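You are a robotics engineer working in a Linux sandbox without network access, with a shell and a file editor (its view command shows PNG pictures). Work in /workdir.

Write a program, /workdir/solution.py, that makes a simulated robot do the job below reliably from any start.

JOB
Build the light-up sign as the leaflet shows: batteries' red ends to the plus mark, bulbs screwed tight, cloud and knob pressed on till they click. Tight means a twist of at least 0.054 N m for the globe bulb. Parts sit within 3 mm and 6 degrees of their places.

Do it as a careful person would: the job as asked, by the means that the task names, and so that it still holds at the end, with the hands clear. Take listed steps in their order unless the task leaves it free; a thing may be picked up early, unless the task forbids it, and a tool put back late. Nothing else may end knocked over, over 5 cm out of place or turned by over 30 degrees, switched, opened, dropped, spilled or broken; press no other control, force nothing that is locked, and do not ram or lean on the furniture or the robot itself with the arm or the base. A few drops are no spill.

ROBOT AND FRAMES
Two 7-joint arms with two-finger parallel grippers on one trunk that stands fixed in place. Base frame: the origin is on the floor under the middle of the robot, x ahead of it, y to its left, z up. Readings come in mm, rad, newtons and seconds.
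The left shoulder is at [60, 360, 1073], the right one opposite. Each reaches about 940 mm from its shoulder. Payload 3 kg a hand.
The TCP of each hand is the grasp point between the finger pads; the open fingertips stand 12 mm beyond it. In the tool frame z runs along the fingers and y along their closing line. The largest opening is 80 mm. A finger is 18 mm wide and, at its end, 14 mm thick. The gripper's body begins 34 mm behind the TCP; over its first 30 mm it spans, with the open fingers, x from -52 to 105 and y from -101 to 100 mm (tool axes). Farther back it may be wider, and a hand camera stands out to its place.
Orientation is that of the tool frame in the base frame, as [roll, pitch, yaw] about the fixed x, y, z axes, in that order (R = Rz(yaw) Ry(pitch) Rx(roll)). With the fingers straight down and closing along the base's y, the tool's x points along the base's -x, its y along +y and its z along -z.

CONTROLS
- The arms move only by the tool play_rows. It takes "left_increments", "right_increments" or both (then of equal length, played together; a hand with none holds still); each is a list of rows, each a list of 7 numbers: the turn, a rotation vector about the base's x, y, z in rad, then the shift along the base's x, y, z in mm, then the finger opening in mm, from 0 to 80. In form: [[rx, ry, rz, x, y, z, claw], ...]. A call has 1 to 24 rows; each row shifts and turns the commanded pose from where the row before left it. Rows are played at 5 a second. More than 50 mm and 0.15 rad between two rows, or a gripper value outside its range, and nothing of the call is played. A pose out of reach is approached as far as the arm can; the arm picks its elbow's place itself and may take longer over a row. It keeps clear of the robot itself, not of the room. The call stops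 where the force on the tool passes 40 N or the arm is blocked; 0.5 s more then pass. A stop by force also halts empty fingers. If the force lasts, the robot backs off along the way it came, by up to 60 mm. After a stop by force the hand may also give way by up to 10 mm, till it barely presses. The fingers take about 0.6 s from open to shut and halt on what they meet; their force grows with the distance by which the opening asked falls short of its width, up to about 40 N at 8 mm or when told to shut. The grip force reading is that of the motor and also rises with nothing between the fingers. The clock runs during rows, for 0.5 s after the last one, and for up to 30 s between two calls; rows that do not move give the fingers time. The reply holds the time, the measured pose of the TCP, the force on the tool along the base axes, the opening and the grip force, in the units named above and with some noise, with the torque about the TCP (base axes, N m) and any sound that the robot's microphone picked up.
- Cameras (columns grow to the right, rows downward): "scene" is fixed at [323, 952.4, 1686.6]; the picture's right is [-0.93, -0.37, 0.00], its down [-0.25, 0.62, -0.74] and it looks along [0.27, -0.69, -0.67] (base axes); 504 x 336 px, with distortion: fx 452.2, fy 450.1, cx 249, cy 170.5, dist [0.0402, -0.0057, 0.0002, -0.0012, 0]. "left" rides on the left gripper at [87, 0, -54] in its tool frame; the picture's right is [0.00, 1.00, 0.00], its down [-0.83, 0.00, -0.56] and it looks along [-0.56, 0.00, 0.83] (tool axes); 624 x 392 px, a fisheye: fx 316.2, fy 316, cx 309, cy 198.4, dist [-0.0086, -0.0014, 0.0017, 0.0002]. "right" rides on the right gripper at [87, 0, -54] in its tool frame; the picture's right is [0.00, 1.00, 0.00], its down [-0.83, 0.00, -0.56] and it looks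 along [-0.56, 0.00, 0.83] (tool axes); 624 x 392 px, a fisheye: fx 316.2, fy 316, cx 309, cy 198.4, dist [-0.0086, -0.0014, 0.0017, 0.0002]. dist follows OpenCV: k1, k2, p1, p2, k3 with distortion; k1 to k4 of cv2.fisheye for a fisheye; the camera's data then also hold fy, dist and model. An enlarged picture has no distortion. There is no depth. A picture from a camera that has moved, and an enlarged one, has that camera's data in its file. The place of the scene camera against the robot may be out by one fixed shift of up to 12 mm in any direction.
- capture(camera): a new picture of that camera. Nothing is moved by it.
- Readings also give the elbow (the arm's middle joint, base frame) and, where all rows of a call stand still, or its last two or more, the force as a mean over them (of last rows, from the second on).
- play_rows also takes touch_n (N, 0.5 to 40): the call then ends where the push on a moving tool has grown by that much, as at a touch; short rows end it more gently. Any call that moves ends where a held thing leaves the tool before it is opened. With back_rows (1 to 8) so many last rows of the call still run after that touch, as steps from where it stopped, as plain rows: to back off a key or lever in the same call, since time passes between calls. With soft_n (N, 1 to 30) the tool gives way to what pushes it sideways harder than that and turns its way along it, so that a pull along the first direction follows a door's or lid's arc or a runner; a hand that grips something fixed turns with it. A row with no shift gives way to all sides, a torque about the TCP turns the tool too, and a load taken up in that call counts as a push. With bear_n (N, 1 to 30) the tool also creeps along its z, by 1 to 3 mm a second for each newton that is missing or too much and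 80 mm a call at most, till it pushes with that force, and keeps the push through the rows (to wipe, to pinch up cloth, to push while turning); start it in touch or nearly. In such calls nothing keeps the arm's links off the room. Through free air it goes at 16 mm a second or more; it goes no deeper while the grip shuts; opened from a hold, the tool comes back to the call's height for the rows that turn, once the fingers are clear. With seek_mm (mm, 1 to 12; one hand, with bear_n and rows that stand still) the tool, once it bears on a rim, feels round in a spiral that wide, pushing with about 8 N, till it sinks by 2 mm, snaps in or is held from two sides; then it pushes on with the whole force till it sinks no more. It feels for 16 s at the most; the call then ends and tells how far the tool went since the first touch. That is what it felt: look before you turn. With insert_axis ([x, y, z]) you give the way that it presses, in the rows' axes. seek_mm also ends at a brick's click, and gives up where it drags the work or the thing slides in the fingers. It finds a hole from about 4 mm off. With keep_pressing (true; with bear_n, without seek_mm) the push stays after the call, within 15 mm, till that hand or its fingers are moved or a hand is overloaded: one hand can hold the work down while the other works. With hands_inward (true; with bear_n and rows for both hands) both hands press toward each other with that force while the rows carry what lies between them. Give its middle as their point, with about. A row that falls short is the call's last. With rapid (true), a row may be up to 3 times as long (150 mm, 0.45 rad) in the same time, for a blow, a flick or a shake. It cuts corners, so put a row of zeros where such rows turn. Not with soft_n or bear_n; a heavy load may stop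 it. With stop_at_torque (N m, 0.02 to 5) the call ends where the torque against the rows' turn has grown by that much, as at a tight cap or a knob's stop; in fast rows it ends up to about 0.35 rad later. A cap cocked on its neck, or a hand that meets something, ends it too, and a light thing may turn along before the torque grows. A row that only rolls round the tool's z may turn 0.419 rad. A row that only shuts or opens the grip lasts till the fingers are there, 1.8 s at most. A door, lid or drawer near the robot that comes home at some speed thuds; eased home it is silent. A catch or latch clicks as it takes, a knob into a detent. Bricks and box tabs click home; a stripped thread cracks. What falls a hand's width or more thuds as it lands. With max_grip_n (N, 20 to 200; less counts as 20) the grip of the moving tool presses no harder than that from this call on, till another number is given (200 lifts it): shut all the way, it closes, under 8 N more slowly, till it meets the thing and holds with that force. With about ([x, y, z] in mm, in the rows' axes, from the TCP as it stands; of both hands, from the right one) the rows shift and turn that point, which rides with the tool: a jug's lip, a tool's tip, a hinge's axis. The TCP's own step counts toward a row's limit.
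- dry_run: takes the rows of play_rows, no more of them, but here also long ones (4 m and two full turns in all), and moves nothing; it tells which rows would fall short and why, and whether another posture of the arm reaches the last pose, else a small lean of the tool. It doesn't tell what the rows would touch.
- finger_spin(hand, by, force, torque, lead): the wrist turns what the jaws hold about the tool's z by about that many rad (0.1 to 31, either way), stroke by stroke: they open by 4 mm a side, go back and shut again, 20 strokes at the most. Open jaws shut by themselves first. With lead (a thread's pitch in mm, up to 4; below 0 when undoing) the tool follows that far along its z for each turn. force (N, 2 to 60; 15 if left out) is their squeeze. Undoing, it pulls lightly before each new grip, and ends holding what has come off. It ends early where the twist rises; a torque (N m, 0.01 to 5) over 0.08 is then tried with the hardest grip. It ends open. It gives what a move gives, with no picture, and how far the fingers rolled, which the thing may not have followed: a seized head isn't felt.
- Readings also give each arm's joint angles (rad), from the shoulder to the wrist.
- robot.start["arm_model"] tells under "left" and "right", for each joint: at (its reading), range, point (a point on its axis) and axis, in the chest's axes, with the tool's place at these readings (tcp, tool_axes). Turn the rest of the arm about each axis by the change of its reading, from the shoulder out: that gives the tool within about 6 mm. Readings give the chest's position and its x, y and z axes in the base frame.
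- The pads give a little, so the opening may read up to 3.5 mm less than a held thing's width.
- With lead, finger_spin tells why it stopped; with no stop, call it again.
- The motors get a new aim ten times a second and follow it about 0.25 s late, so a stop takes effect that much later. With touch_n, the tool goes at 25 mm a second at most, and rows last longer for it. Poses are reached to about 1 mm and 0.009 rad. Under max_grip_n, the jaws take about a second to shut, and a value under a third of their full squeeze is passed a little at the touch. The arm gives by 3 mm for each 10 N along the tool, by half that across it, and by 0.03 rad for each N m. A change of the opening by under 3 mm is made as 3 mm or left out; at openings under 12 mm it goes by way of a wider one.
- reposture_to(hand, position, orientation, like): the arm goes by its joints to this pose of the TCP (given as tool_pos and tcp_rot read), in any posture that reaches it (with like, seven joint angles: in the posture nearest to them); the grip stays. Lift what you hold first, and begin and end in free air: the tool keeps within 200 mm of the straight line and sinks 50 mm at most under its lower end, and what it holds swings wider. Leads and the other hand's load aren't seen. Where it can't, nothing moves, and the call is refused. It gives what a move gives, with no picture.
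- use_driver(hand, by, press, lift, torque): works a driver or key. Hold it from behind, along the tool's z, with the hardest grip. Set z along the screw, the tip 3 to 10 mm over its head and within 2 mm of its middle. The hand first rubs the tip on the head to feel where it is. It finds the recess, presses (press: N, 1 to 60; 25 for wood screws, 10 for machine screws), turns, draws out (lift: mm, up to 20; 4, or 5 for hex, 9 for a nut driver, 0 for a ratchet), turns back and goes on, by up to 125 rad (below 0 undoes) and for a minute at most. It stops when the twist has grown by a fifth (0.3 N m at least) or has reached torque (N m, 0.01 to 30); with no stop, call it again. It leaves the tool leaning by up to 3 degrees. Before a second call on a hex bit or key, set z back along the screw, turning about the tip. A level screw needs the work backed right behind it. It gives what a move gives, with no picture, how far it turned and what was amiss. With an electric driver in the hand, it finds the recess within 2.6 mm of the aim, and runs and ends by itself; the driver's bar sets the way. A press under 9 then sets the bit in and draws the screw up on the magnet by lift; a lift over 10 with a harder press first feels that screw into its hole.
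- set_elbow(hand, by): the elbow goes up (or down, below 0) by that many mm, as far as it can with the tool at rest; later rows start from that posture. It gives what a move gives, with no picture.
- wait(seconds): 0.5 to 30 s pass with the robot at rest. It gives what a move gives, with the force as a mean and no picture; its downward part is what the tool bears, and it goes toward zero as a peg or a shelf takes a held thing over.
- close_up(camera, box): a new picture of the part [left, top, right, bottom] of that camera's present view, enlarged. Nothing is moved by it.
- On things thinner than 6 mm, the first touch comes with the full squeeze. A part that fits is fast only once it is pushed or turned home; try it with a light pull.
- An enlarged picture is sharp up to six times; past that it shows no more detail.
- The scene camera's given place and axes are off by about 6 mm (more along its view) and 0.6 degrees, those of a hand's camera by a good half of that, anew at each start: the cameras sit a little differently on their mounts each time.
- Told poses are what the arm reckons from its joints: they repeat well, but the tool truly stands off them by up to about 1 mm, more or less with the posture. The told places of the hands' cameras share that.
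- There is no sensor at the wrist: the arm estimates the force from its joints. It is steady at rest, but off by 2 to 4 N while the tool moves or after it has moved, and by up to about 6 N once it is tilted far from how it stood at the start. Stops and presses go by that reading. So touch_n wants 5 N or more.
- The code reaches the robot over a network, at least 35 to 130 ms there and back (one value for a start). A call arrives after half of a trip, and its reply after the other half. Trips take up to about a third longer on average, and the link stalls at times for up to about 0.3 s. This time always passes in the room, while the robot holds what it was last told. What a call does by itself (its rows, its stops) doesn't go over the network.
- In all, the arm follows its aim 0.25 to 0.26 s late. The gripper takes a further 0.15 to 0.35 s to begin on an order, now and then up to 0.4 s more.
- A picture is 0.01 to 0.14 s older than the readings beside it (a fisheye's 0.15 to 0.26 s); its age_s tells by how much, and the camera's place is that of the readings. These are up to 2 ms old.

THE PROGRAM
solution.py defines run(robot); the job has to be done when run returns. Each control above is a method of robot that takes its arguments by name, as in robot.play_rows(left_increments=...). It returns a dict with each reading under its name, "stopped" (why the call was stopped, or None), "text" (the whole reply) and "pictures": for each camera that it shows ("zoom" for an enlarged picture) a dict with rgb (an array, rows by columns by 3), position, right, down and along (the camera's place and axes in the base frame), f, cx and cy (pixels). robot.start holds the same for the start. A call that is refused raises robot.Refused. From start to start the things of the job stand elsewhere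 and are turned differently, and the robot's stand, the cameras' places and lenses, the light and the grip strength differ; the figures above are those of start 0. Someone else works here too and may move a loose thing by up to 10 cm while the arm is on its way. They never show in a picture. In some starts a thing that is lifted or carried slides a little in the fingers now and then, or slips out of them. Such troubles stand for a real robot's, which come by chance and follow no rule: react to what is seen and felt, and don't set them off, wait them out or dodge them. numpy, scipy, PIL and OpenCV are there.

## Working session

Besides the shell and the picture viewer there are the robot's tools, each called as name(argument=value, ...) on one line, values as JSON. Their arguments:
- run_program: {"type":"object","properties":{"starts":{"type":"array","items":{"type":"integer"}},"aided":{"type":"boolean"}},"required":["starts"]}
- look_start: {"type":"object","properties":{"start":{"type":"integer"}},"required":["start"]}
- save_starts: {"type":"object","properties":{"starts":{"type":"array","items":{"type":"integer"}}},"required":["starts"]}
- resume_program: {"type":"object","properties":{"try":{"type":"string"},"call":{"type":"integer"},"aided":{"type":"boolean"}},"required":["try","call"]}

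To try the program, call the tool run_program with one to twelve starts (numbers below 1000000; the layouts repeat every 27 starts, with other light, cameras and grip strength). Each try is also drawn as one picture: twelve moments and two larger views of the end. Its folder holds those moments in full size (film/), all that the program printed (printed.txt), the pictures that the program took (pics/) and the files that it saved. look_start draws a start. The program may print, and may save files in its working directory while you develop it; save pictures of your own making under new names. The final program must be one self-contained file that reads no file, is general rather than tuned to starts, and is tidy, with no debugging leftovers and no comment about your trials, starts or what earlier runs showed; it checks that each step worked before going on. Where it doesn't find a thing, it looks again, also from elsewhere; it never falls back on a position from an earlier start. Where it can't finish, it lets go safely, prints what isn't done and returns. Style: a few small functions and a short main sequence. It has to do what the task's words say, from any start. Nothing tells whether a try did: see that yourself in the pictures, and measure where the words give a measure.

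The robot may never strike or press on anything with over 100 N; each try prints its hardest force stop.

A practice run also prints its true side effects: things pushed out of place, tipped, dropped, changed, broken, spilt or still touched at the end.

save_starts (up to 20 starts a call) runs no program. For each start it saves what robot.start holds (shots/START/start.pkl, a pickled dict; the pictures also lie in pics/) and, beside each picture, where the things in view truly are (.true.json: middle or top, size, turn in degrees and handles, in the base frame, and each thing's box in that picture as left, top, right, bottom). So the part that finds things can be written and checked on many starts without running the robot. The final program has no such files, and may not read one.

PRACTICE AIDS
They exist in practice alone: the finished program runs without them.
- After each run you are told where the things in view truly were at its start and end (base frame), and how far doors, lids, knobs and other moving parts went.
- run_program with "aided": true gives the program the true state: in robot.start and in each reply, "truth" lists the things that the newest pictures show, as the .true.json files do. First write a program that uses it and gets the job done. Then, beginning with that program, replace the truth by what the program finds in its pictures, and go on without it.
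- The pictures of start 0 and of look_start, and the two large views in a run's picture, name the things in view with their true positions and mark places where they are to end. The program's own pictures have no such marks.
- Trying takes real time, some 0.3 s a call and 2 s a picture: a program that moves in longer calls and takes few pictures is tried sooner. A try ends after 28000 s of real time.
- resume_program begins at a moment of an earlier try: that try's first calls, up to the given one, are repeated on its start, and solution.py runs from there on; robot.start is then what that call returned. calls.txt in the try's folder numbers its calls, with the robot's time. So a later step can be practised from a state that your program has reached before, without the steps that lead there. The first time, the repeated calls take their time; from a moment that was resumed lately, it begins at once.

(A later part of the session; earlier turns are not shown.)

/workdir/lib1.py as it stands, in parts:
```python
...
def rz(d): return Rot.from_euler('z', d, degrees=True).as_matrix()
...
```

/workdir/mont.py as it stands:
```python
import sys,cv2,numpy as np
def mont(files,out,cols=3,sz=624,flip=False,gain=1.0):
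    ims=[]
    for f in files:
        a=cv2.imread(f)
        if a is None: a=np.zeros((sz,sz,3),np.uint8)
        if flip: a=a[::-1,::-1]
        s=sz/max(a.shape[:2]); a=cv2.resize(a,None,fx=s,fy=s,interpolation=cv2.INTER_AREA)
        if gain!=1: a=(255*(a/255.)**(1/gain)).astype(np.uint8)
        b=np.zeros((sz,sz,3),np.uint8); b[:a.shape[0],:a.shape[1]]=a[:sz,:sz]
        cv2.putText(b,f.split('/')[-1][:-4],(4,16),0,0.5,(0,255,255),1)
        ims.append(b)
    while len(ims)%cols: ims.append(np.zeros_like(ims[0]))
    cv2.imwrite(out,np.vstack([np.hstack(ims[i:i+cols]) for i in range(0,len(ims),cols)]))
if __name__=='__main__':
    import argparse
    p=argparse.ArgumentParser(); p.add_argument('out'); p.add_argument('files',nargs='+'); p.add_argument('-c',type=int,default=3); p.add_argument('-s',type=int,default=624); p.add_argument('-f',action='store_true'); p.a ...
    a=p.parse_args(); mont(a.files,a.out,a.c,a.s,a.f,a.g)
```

```bash
cd /workdir; d=runs/006_start2; python3 mont.py pics/v1.png $d/s{00,01,03,04,06,08,09,10,11}.png -s 400 -g 1.2;  python3 mont.py pics/v2.png $d/x0{0,1,2,3,4,5}.png -g 1.2
```

```text
(no output)
```

View /workdir/pics/v1.png

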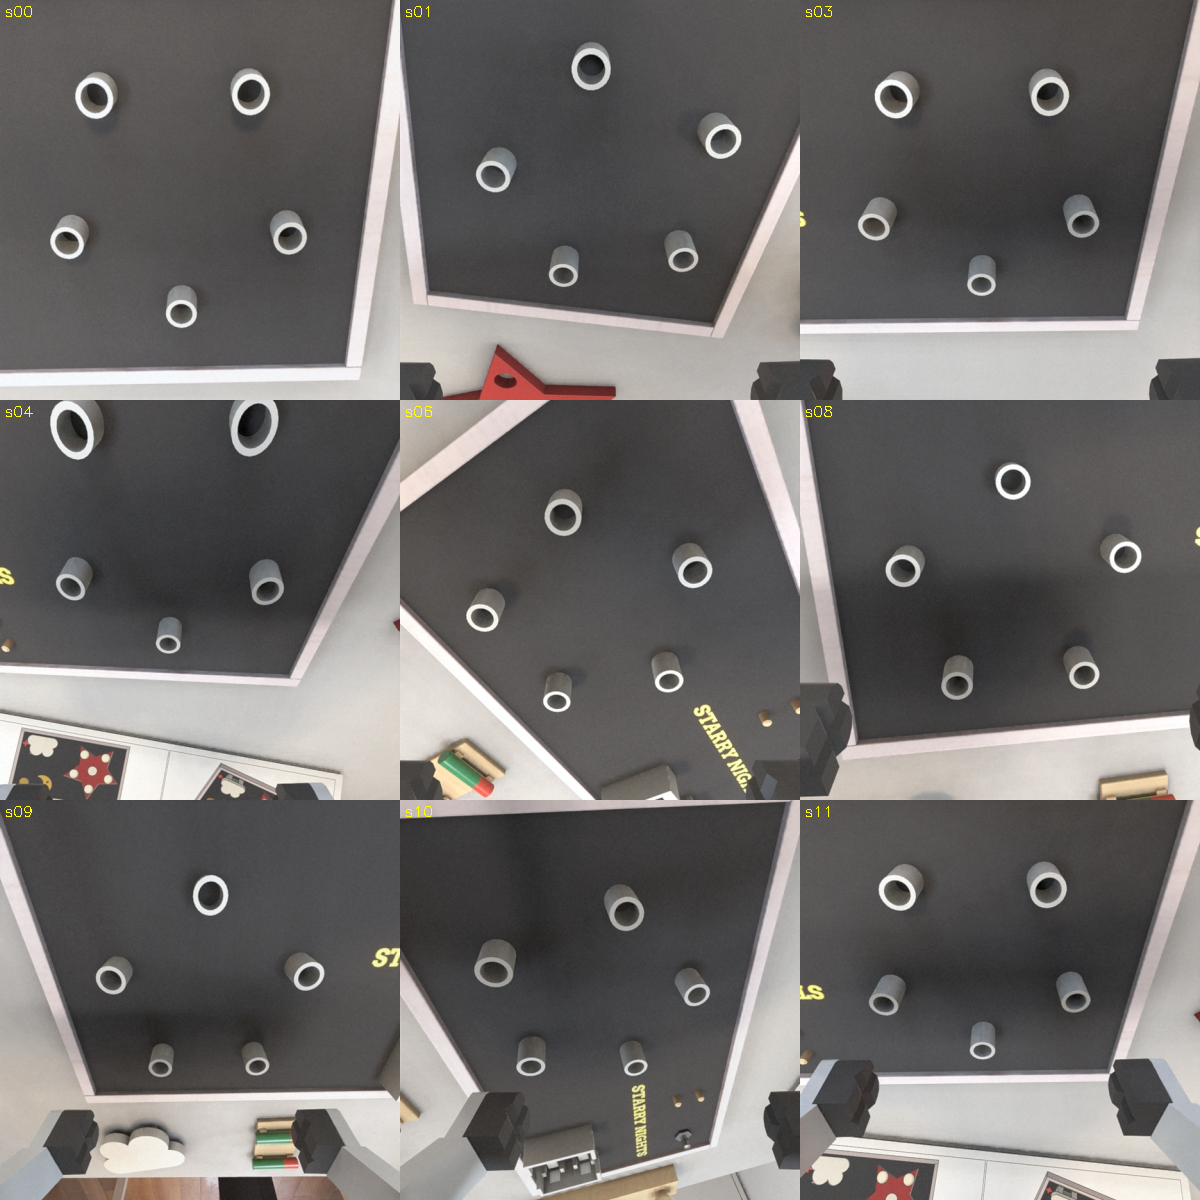

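View /workdir/pics/v2.png

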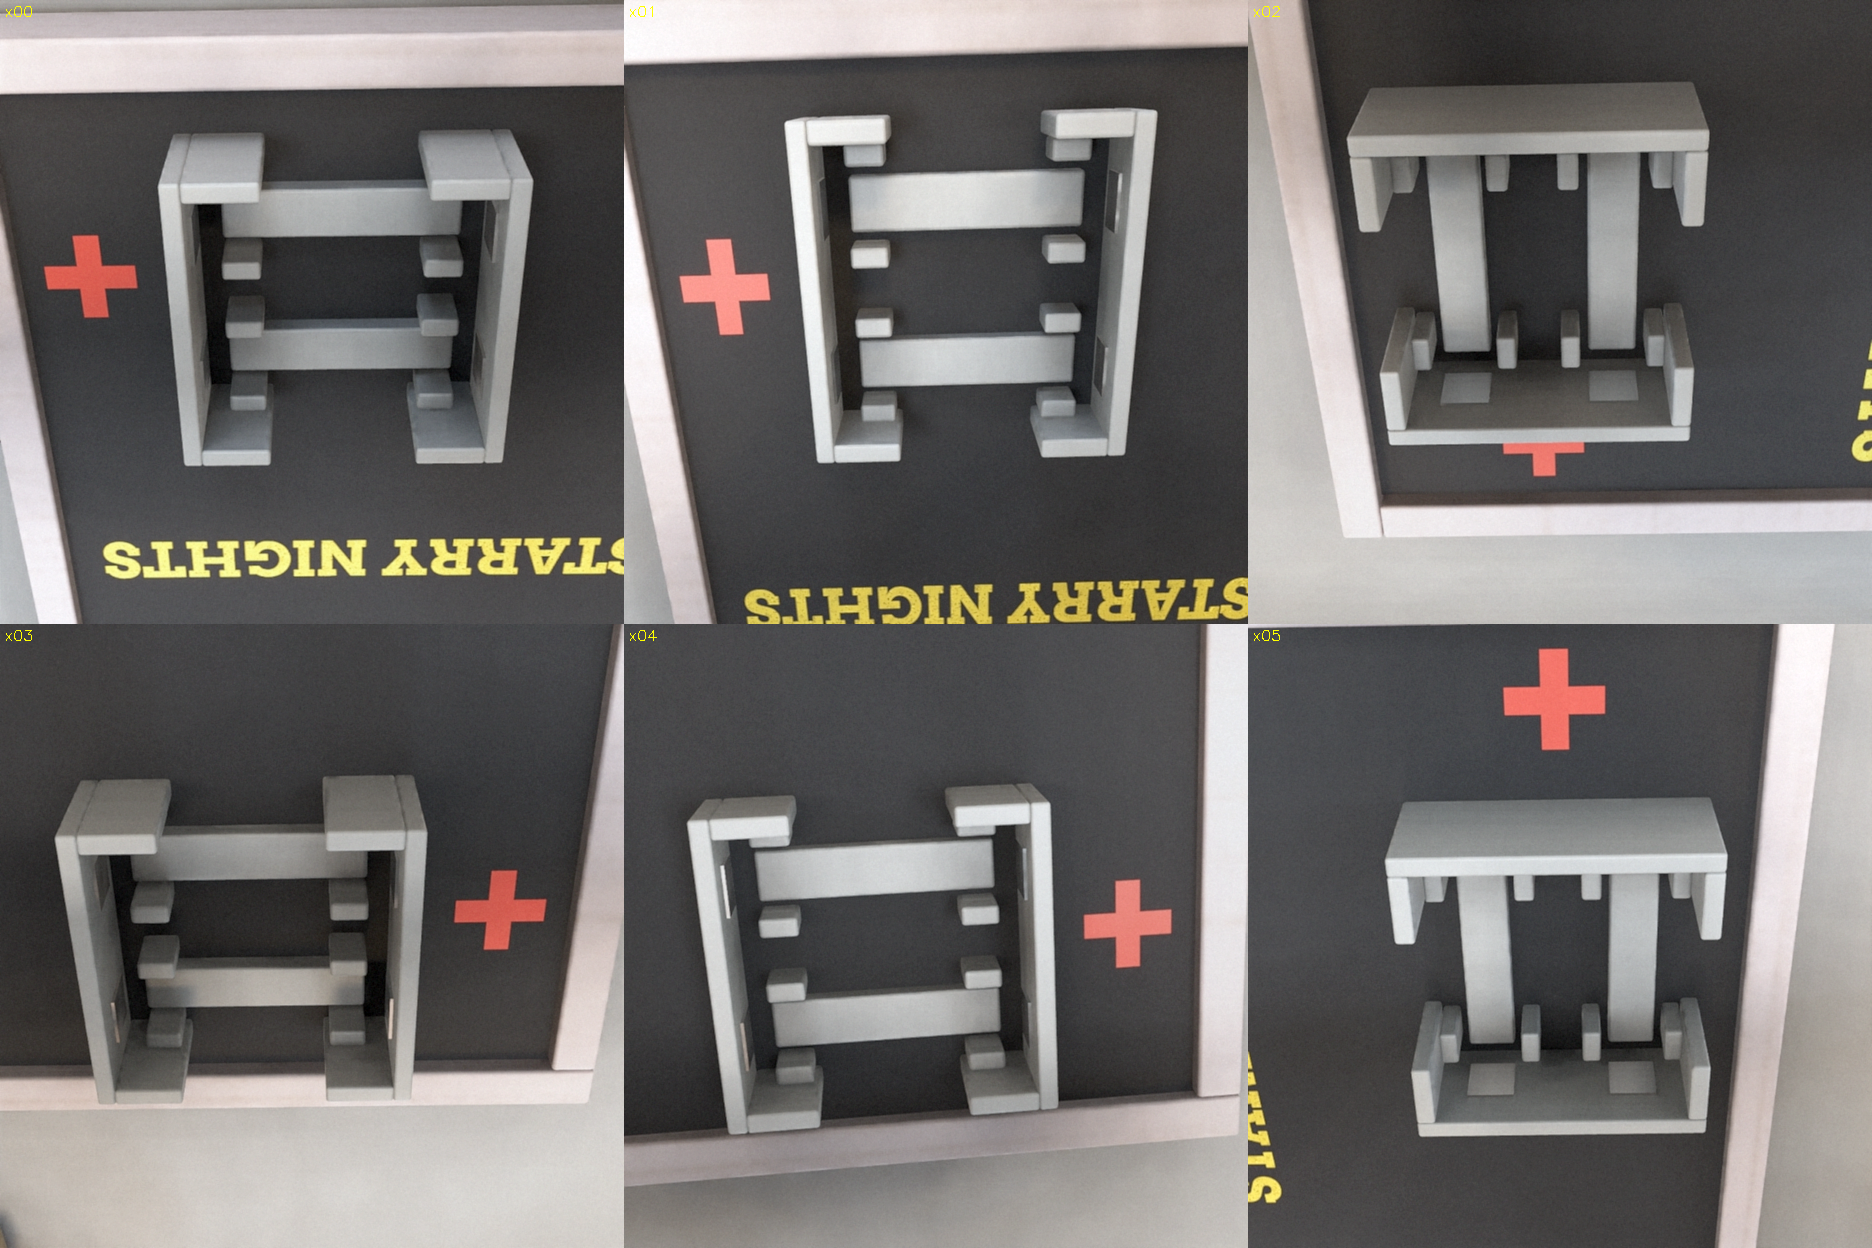

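```bash
cd /workdir; cat > geo.py <<'E'
import numpy as np, cv2, pickle
from scipy.spatial.transform import Rotation as Rot
from scipy.optimize import least_squares
from scipy.ndimage import map_coordinates, gaussian_filter
from lib1 import *
def load(p): return pickle.load(open(p,'rb'))
def campose(pic, m):
    A = np.c_[pic['right'], pic['down'], pic['along']]
    A = Rot.from_matrix(A).as_matrix()
    return pic['position'] + A @ m[:3], A @ Rot.from_rotvec(m[3:6]).as_matrix()
def proj(pic, m, P):
    c, A = campose(pic, m); d = (np.asarray(P) - c) @ A
    f = pic['f'] * (1 + (m[6] if len(m) > 6 else 0))
    return np.stack([pic['cx'] + f * d[..., 0] / d[..., 2], pic['cy'] + f * d[..., 1] / d[..., 2]], -1)
def ray(pic, m, uv):
    c, A = campose(pic, m); uv = np.asarray(uv, float)
    d = np.stack([(uv[..., 0] - pic['cx']) / pic['f'], (uv[..., 1] - pic['cy']) / pic['f'], np.ones(uv.shape[:-1])], -1) @ A.T
    return c, d
def onplane(pic, m, uv, z):
    c, d = ray(pic, m, uv); return c + d * ((z - c[2]) / d[..., 2:3])
def ortho(pic, m, centre, half, res, yaw=0):
    g = np.arange(-half, half + res / 2, res); U, V = np.meshgrid(g, -g)
    P = np.stack([U, V, 0 * U], -1) @ rz(yaw).T + centre
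    uv = proj(pic, m, P).astype(np.float32)
    return cv2.remap(pic['rgb'], uv[..., 0], uv[..., 1], cv2.INTER_CUBIC), P
def circle_edge(pic, m, C, r, sign, span=1.0, chan=None):
    img = pic['rgb'].astype(float).mean(2) if chan is None else chan
    a = np.linspace(0, 2 * np.pi, 48, endpoint=False); n = np.c_[np.cos(a), np.sin(a), 0 * a]
    t = np.linspace(-span, span, 41)
    P = C + n[:, None] * (r + t)[None, :, None]
    uv = proj(pic, m, P); prof = map_coordinates(gaussian_filter(img, 0.7), [uv[..., 1], uv[..., 0]], order=3, mode='nearest')
    g = np.gradient(prof, axis=1) * sign
    i = g.argmax(1); w = np.maximum(g - 0.6 * g.max(1, keepdims=True), 0); tt = (w * t).sum(1) / np.maximum(w.sum(1), 1e-9)
    pts = n[:, :2] * (r + tt)[:, None]
    s = least_squares(lambda p: np.hypot(*(pts - p[:2]).T) - p[2], [0, 0, r], loss='soft_l1', f_scale=0.05)
    return C + [s.x[0], s.x[1], 0], s.x[2], np.std(s.fun)
E
cat > t1.py <<'E'
from geo import *
d='runs/006_start2/'
m=np.zeros(6)
b=np.array([766,85,772.]); Rb=rz(-89)
S=[b+Rb@[-68+52*np.cos(a),52*np.sin(a),0] for a in np.radians(90+72*np.arange(5))]
pics=[load(d+'s%02d.pkl'%k) for k in range(12)]
tpl=np.zeros((81,81),np.float32); cv2.circle(tpl,(40,40),26,1,-1); cv2.circle(tpl,(40,40),20,0,-1)
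obs=[]
for k,p in enumerate(pics):
    for j,C in enumerate(S):
        uv=proj(p,m,C)
        if not (50<uv[0]<574 and 50<uv[1]<574): continue
        o,P=ortho(p,m,C,22,0.25); r=cv2.matchTemplate(o.mean(2).astype(np.float32),tpl,cv2.TM_CCOEFF_NORMED)
        iy,ix=np.unravel_index(r.argmax(),r.shape); C1=P[iy+40,ix+40]
        C2,ri,e=circle_edge(p,m,C1,4.8,1,0.9); C2,ri,e=circle_edge(p,m,C2,ri,1,0.6); C3,ro,e2=circle_edge(p,m,C2,6.6,-1,0.7)
        obs.append((k,j,proj(p,m,C2)))
        if j==0: print(k,j,r.max().round(2),C2,ri.round(2),e.round(3),C3-C2,ro.round(2),e2.round(3))
def res(x,nf):
    mm=np.r_[x[:6],x[-1]*nf]; Q=x[6:21].reshape(5,3)
    return np.concatenate([(proj(pics[k],mm,Q[j])-uv)/pics[k]['f']*np.linalg.norm(Q[j]-pics[k]['position']) for k,j,uv in obs]+[x[-1:]*1e-3])
for nf in (1,0):
    s=least_squares(res,np.r_[m,np.ravel(S),0],args=(nf,),x_scale='jac'); 
    print(s.x[:3],np.degrees(s.x[3:6]),s.x[-1]*100,np.std(s.fun)); Q=s.x[6:21].reshape(5,3); print(Q, Q.mean(0), Rb.T@(Q.mean(0)-b), np.linalg.norm(Q-Q.mean(0),axis=1))
    r=s.fun[:-1].reshape(-1,2)
    for k in range(12): print(k, r[[o[0]==k for o in obs]].mean(0), r[[o[0]==k for o in obs]].std(0))
pickle.dump((s.x[:6],Q),open('cal6.pkl','wb'))
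E
python3 t1.py
```

```text
0 0 0.75 [806.42 143.74 772.  ] 5.03 0.022 [-0. -0.  0.] 7.04 0.027
1 0 0.75 [812.14 144.12 772.  ] 5.04 0.019 [ 0.01 -0.    0.  ] 7.04 0.031
2 0 0.73 [809.34 142.71 772.  ] 5.02 0.022 [0.01 0.   0.  ] 7.04 0.032
3 0 0.76 [806.59 143.96 772.  ] 5.01 0.024 [-0. -0.  0.] 7.04 0.028
4 0 0.77 [805.46 143.77 772.  ] 4.96 0.029 [ 0.01 -0.    0.  ] 7.0 0.034
5 0 0.76 [806.32 147.77 772.  ] 5.02 0.019 [0.01 0.   0.  ] 7.04 0.029
6 0 0.76 [808.93 149.19 772.  ] 5.05 0.021 [-0.    0.02  0.  ] 7.07 0.026
7 0 0.78 [812.43 148.67 772.  ] 5.04 0.018 [0.01 0.   0.  ] 7.03 0.026
8 0 0.79 [811.54 148.43 772.  ] 5.04 0.016 [0.01 0.   0.  ] 7.05 0.025
9 0 0.79 [812.08 148.83 772.  ] 5.04 0.019 [0.02 0.02 0.  ] 7.05 0.025
10 0 0.79 [806.61 149.32 772.  ] 4.97 0.023 [0.02 0.   0.  ] 7.0 0.035
11 0 0.76 [806.79 144.05 772.  ] 5.0 0.035 [ 0. -0.  0.] 7.03 0.034
[2.5  0.93 2.86] [-0.16 -0.13  0.44] 0.07445019838148155 0.17038046138920762
[[809.38 145.93 770.58]
 [774.43 192.82 770.54]
 [719.01 174.08 770.41]
 [719.72 115.58 770.38]
 [775.58  98.2  770.49]] [759.62 145.32 770.48] [-60.43  -5.32  -1.52] [49.76 49.76 49.77 49.77 49.75]
0 [ 0.06 -0.02] [0.05 0.03]
1 [-0.04 -0.13] [0.04 0.06]
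2 [-0.09  0.08] [0.03 0.02]
3 [0.1  0.15] [0.05 0.03]
4 [-0.1   0.06] [0.04 0.04]
5 [-0.25  0.05] [0.03 0.04]
6 [-0.12 -0.55] [0.09 0.07]
7 [0.12 0.28] [0.03 0.02]
8 [0.02 0.12] [0.05 0.05]
9 [0.24 0.05] [0.06 0.07]
10 [ 0.01 -0.13] [0.05 0.04]
11 [0.05 0.03] [0.03 0.02]
[2.49 0.91 2.92] [-0.17 -0.13  0.43] 0.0 0.17056823550768788
[[809.39 145.93 770.58]
 [774.43 192.84 770.53]
 [718.99 174.09 770.42]
 [719.71 115.57 770.39]
 [775.58  98.18 770.49]] [759.62 145.32 770.48] [-60.42  -5.32  -1.52] [49.78 49.77 49.78 49.78 49.77]
0 [ 0.06 -0.  ] [0.06 0.04]
1 [-0.03 -0.13] [0.04 0.06]
2 [-0.09  0.08] [0.03 0.02]
3 [0.1  0.15] [0.05 0.03]
4 [-0.1   0.06] [0.03 0.06]
5 [-0.25  0.05] [0.03 0.04]
6 [-0.12 -0.55] [0.09 0.07]
7 [0.12 0.28] [0.03 0.02]
8 [0.02 0.11] [0.04 0.04]
9 [0.24 0.05] [0.06 0.07]
10 [ 0.01 -0.13] [0.05 0.04]
11 [0.05 0.03] [0.03 0.02]
```

```bash
cd /workdir; cat > t2.py <<'E'
from geo import *
d='runs/006_start2/'
m,Q=load('cal6.pkl')
c=Q.mean(0); 
ang=np.degrees(np.arctan2(*(Q-c)[:,1::-1].T))-(90+72*np.arange(5)); ang=(ang+180)%360-180; yaw=ang.mean(); print(ang)
Rb=rz(yaw); b=c-Rb@[-60,-5,0]; b[2]=0; print(b)
def tri(obs):
    A=[];y=[]
    for n,uv in obs:
        cc,dd=ray(load(d+n+'.pkl'),m,uv); dd=dd/np.linalg.norm(dd); M=np.eye(3)-np.outer(dd,dd); A.append(M); y.append(M@cc)
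    A=np.vstack(A); y=np.concatenate(y); P=np.linalg.lstsq(A,y,rcond=None)[0]
    return Rb.T@(P-b), np.abs(A@P-y).max().round(2)
def sheet(names,centre,half,res,out,zs,step=5,yaw=yaw,b=b):
    rows=[]
    for z in zs:
        ims=[]
        for n in names:
            o,P=ortho(load(d+n+'.pkl'),m,b+rz(yaw)@[*centre,z],half,res,yaw); o=(255*(o[:,:,::-1]/255.)**0.8).astype(np.uint8).copy()
            for ax in (0,1):
                for g in np.arange(np.ceil((centre[ax]-half)/step)*step,centre[ax]+half,step):
                    p=int(round((g-centre[ax])/res*(1 if ax==0 else -1)+half/res))
                    if ax==0: o[::4,p]=(0,255,0); cv2.putText(o,'%d'%g,(p-8,10),0,0.33,(0,255,255))
                    else: o[min(p,len(o)-1),::4]=(0,255,0); cv2.putText(o,'%d'%g,(0,p),0,0.33,(0,255,255))
            cv2.putText(o,'%s z=%g'%(n,z),(30,30),0,0.6,(0,0,255),2); ims.append(o)
        rows.append(np.hstack(ims))
    cv2.imwrite(out,np.vstack(rows))
if __name__=='__main__':
    O={'x00':(0,0),'x01':(624,0),'x02':(1248,0),'x03':(0,624),'x04':(624,624),'x05':(1248,624)}
    def T(name,*pts): print(name,*tri([(n,np.array(p)-O[n]) for n,p in pts]))
    T('box top near plus',('x00',(158,185)),('x01',(785,122)),('x02',(1389,444)),('x03',(411,1099)),('x04',(1057,1108)),('x05',(1727,853)))
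    T('box top far minus',('x00',(503,462)),('x01',(1125,455)),('x02',(1709,130)),('x03',(55,837)),('x04',(687,821)),('x05',(1419,1136)))
    T('plus centre',('x00',(90,277)),('x01',(725,287)),('x03',(500,910)),('x04',(1127,923)),('x05',(1554,700)))
    T('post top (plus, inner near)',('x00',(241,269)),('x01',(870,259)),('x02',(1507,352)),('x03',(347,967)),('x04',(982,979)),('x05',(1592,886)))
    T('bed far plus corner',('x00',(232,370)),('x01',(864,387)),('x02',(1634,348)),('x04',(992,842)))
    T('contact plate top',('x02',(1466,402)),('x05',(1632,1094)))
    sheet(['x01','x04','x02'],(95,-45),36,0.12,'pics/v1.png',[775,766,758])
E
python3 t2.py
```

```text
[-89.3  -89.31 -89.3  -89.3  -89.3 ]
[765.35  85.39   0.  ]
box top near plus [114.21 -72.67 775.13] 0.37
box top far minus [ 62.18 -24.09 775.36] 0.5
plus centre [130.02 -48.3  754.74] 0.34
post top (plus, inner near) [103.91 -53.65 763.95] 0.47
bed far plus corner [106.78 -32.18 759.03] 0.46
contact plate top [ 89.74 -57.78 798.68] 0.81
```

View /workdir/pics/v1.png

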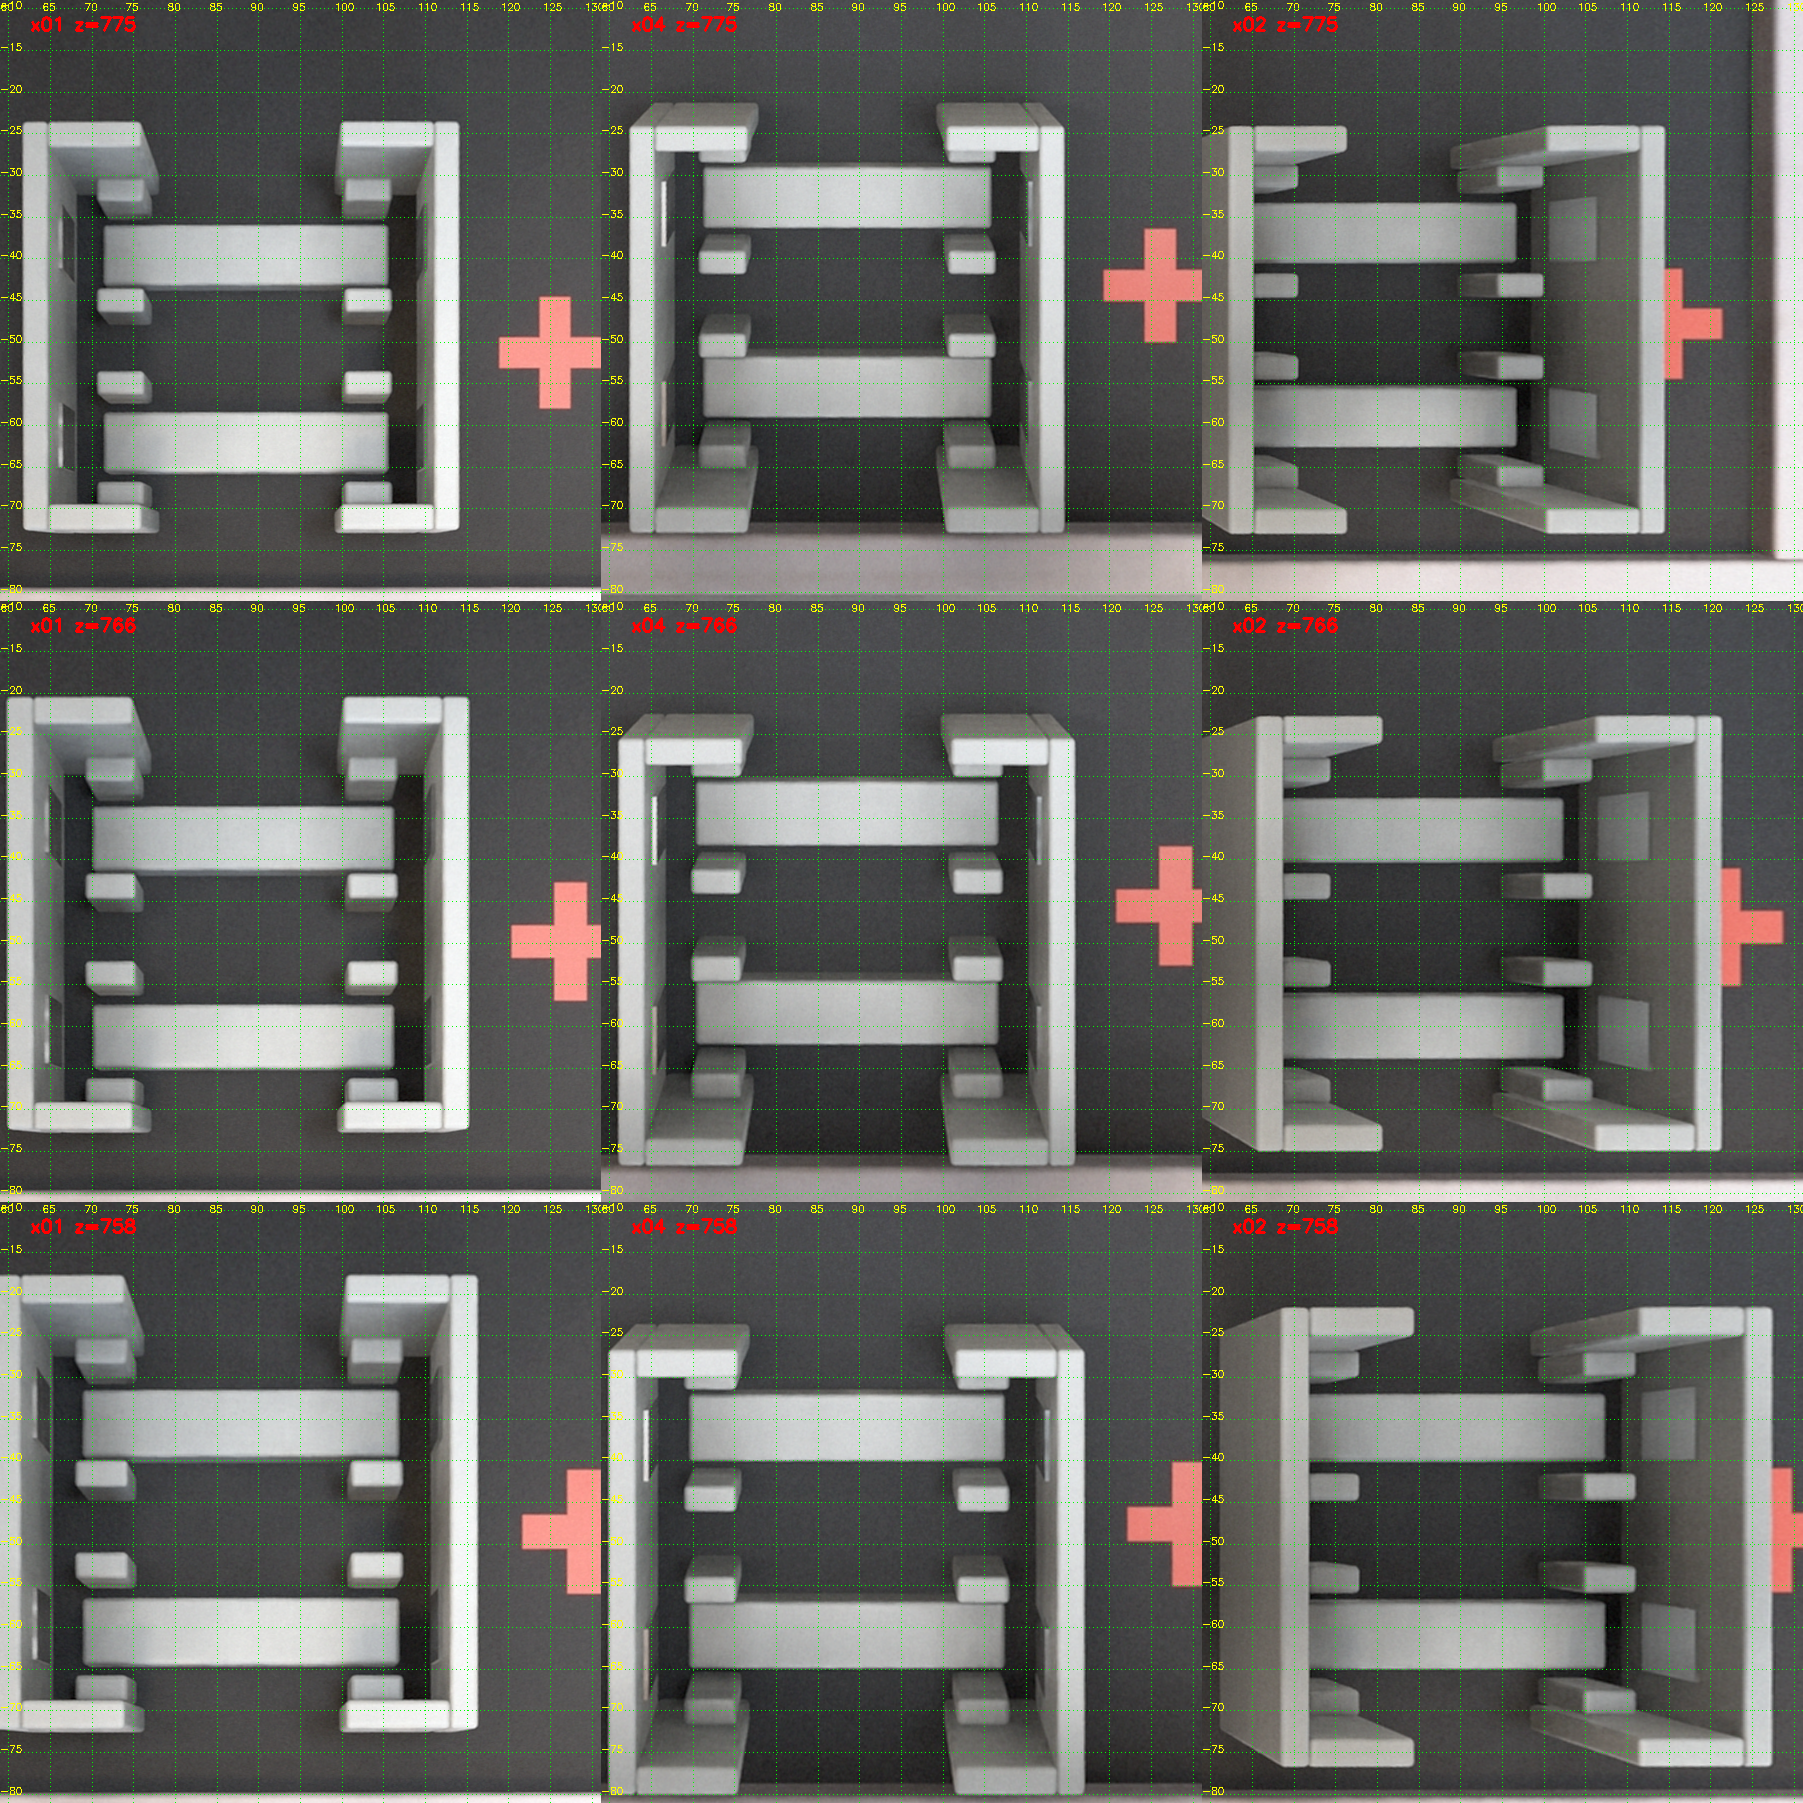

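```bash
cd /workdir; cat > t3.py <<'E'
from t2 import *
sheet(['p00','p02','p03'],(58,48),20,0.08,'pics/a.png',[762],step=2)
sheet(['p00','p02','p03'],(122,52),20,0.08,'pics/b.png',[768,757],step=2)
cv2.imwrite('pics/v1.png',np.vstack([cv2.imread('pics/a.png'),cv2.imread('pics/b.png')]))
sheet(['moon0','moon1','moon2'],(0,0),30,0.1,'pics/a.png',[751],step=5,yaw=-107,b=np.array([637,379,0]))
sheet(['cover0','cover1','cover2'],(0,0),45,0.15,'pics/b.png',[754],step=5,yaw=-76,b=np.array([599,206,0]))
sheet(['star0','star1','star2'],(0,0),90,0.3,'pics/c.png',[748],step=10,yaw=-92,b=np.array([795,355,0]))
cv2.imwrite('pics/v2.png',np.vstack([cv2.imread('pics/%s.png'%k) for k in 'abc']))
E
python3 t3.py
```

```text
[-89.3  -89.31 -89.3  -89.3  -89.3 ]
[765.35  85.39   0.  ]
```

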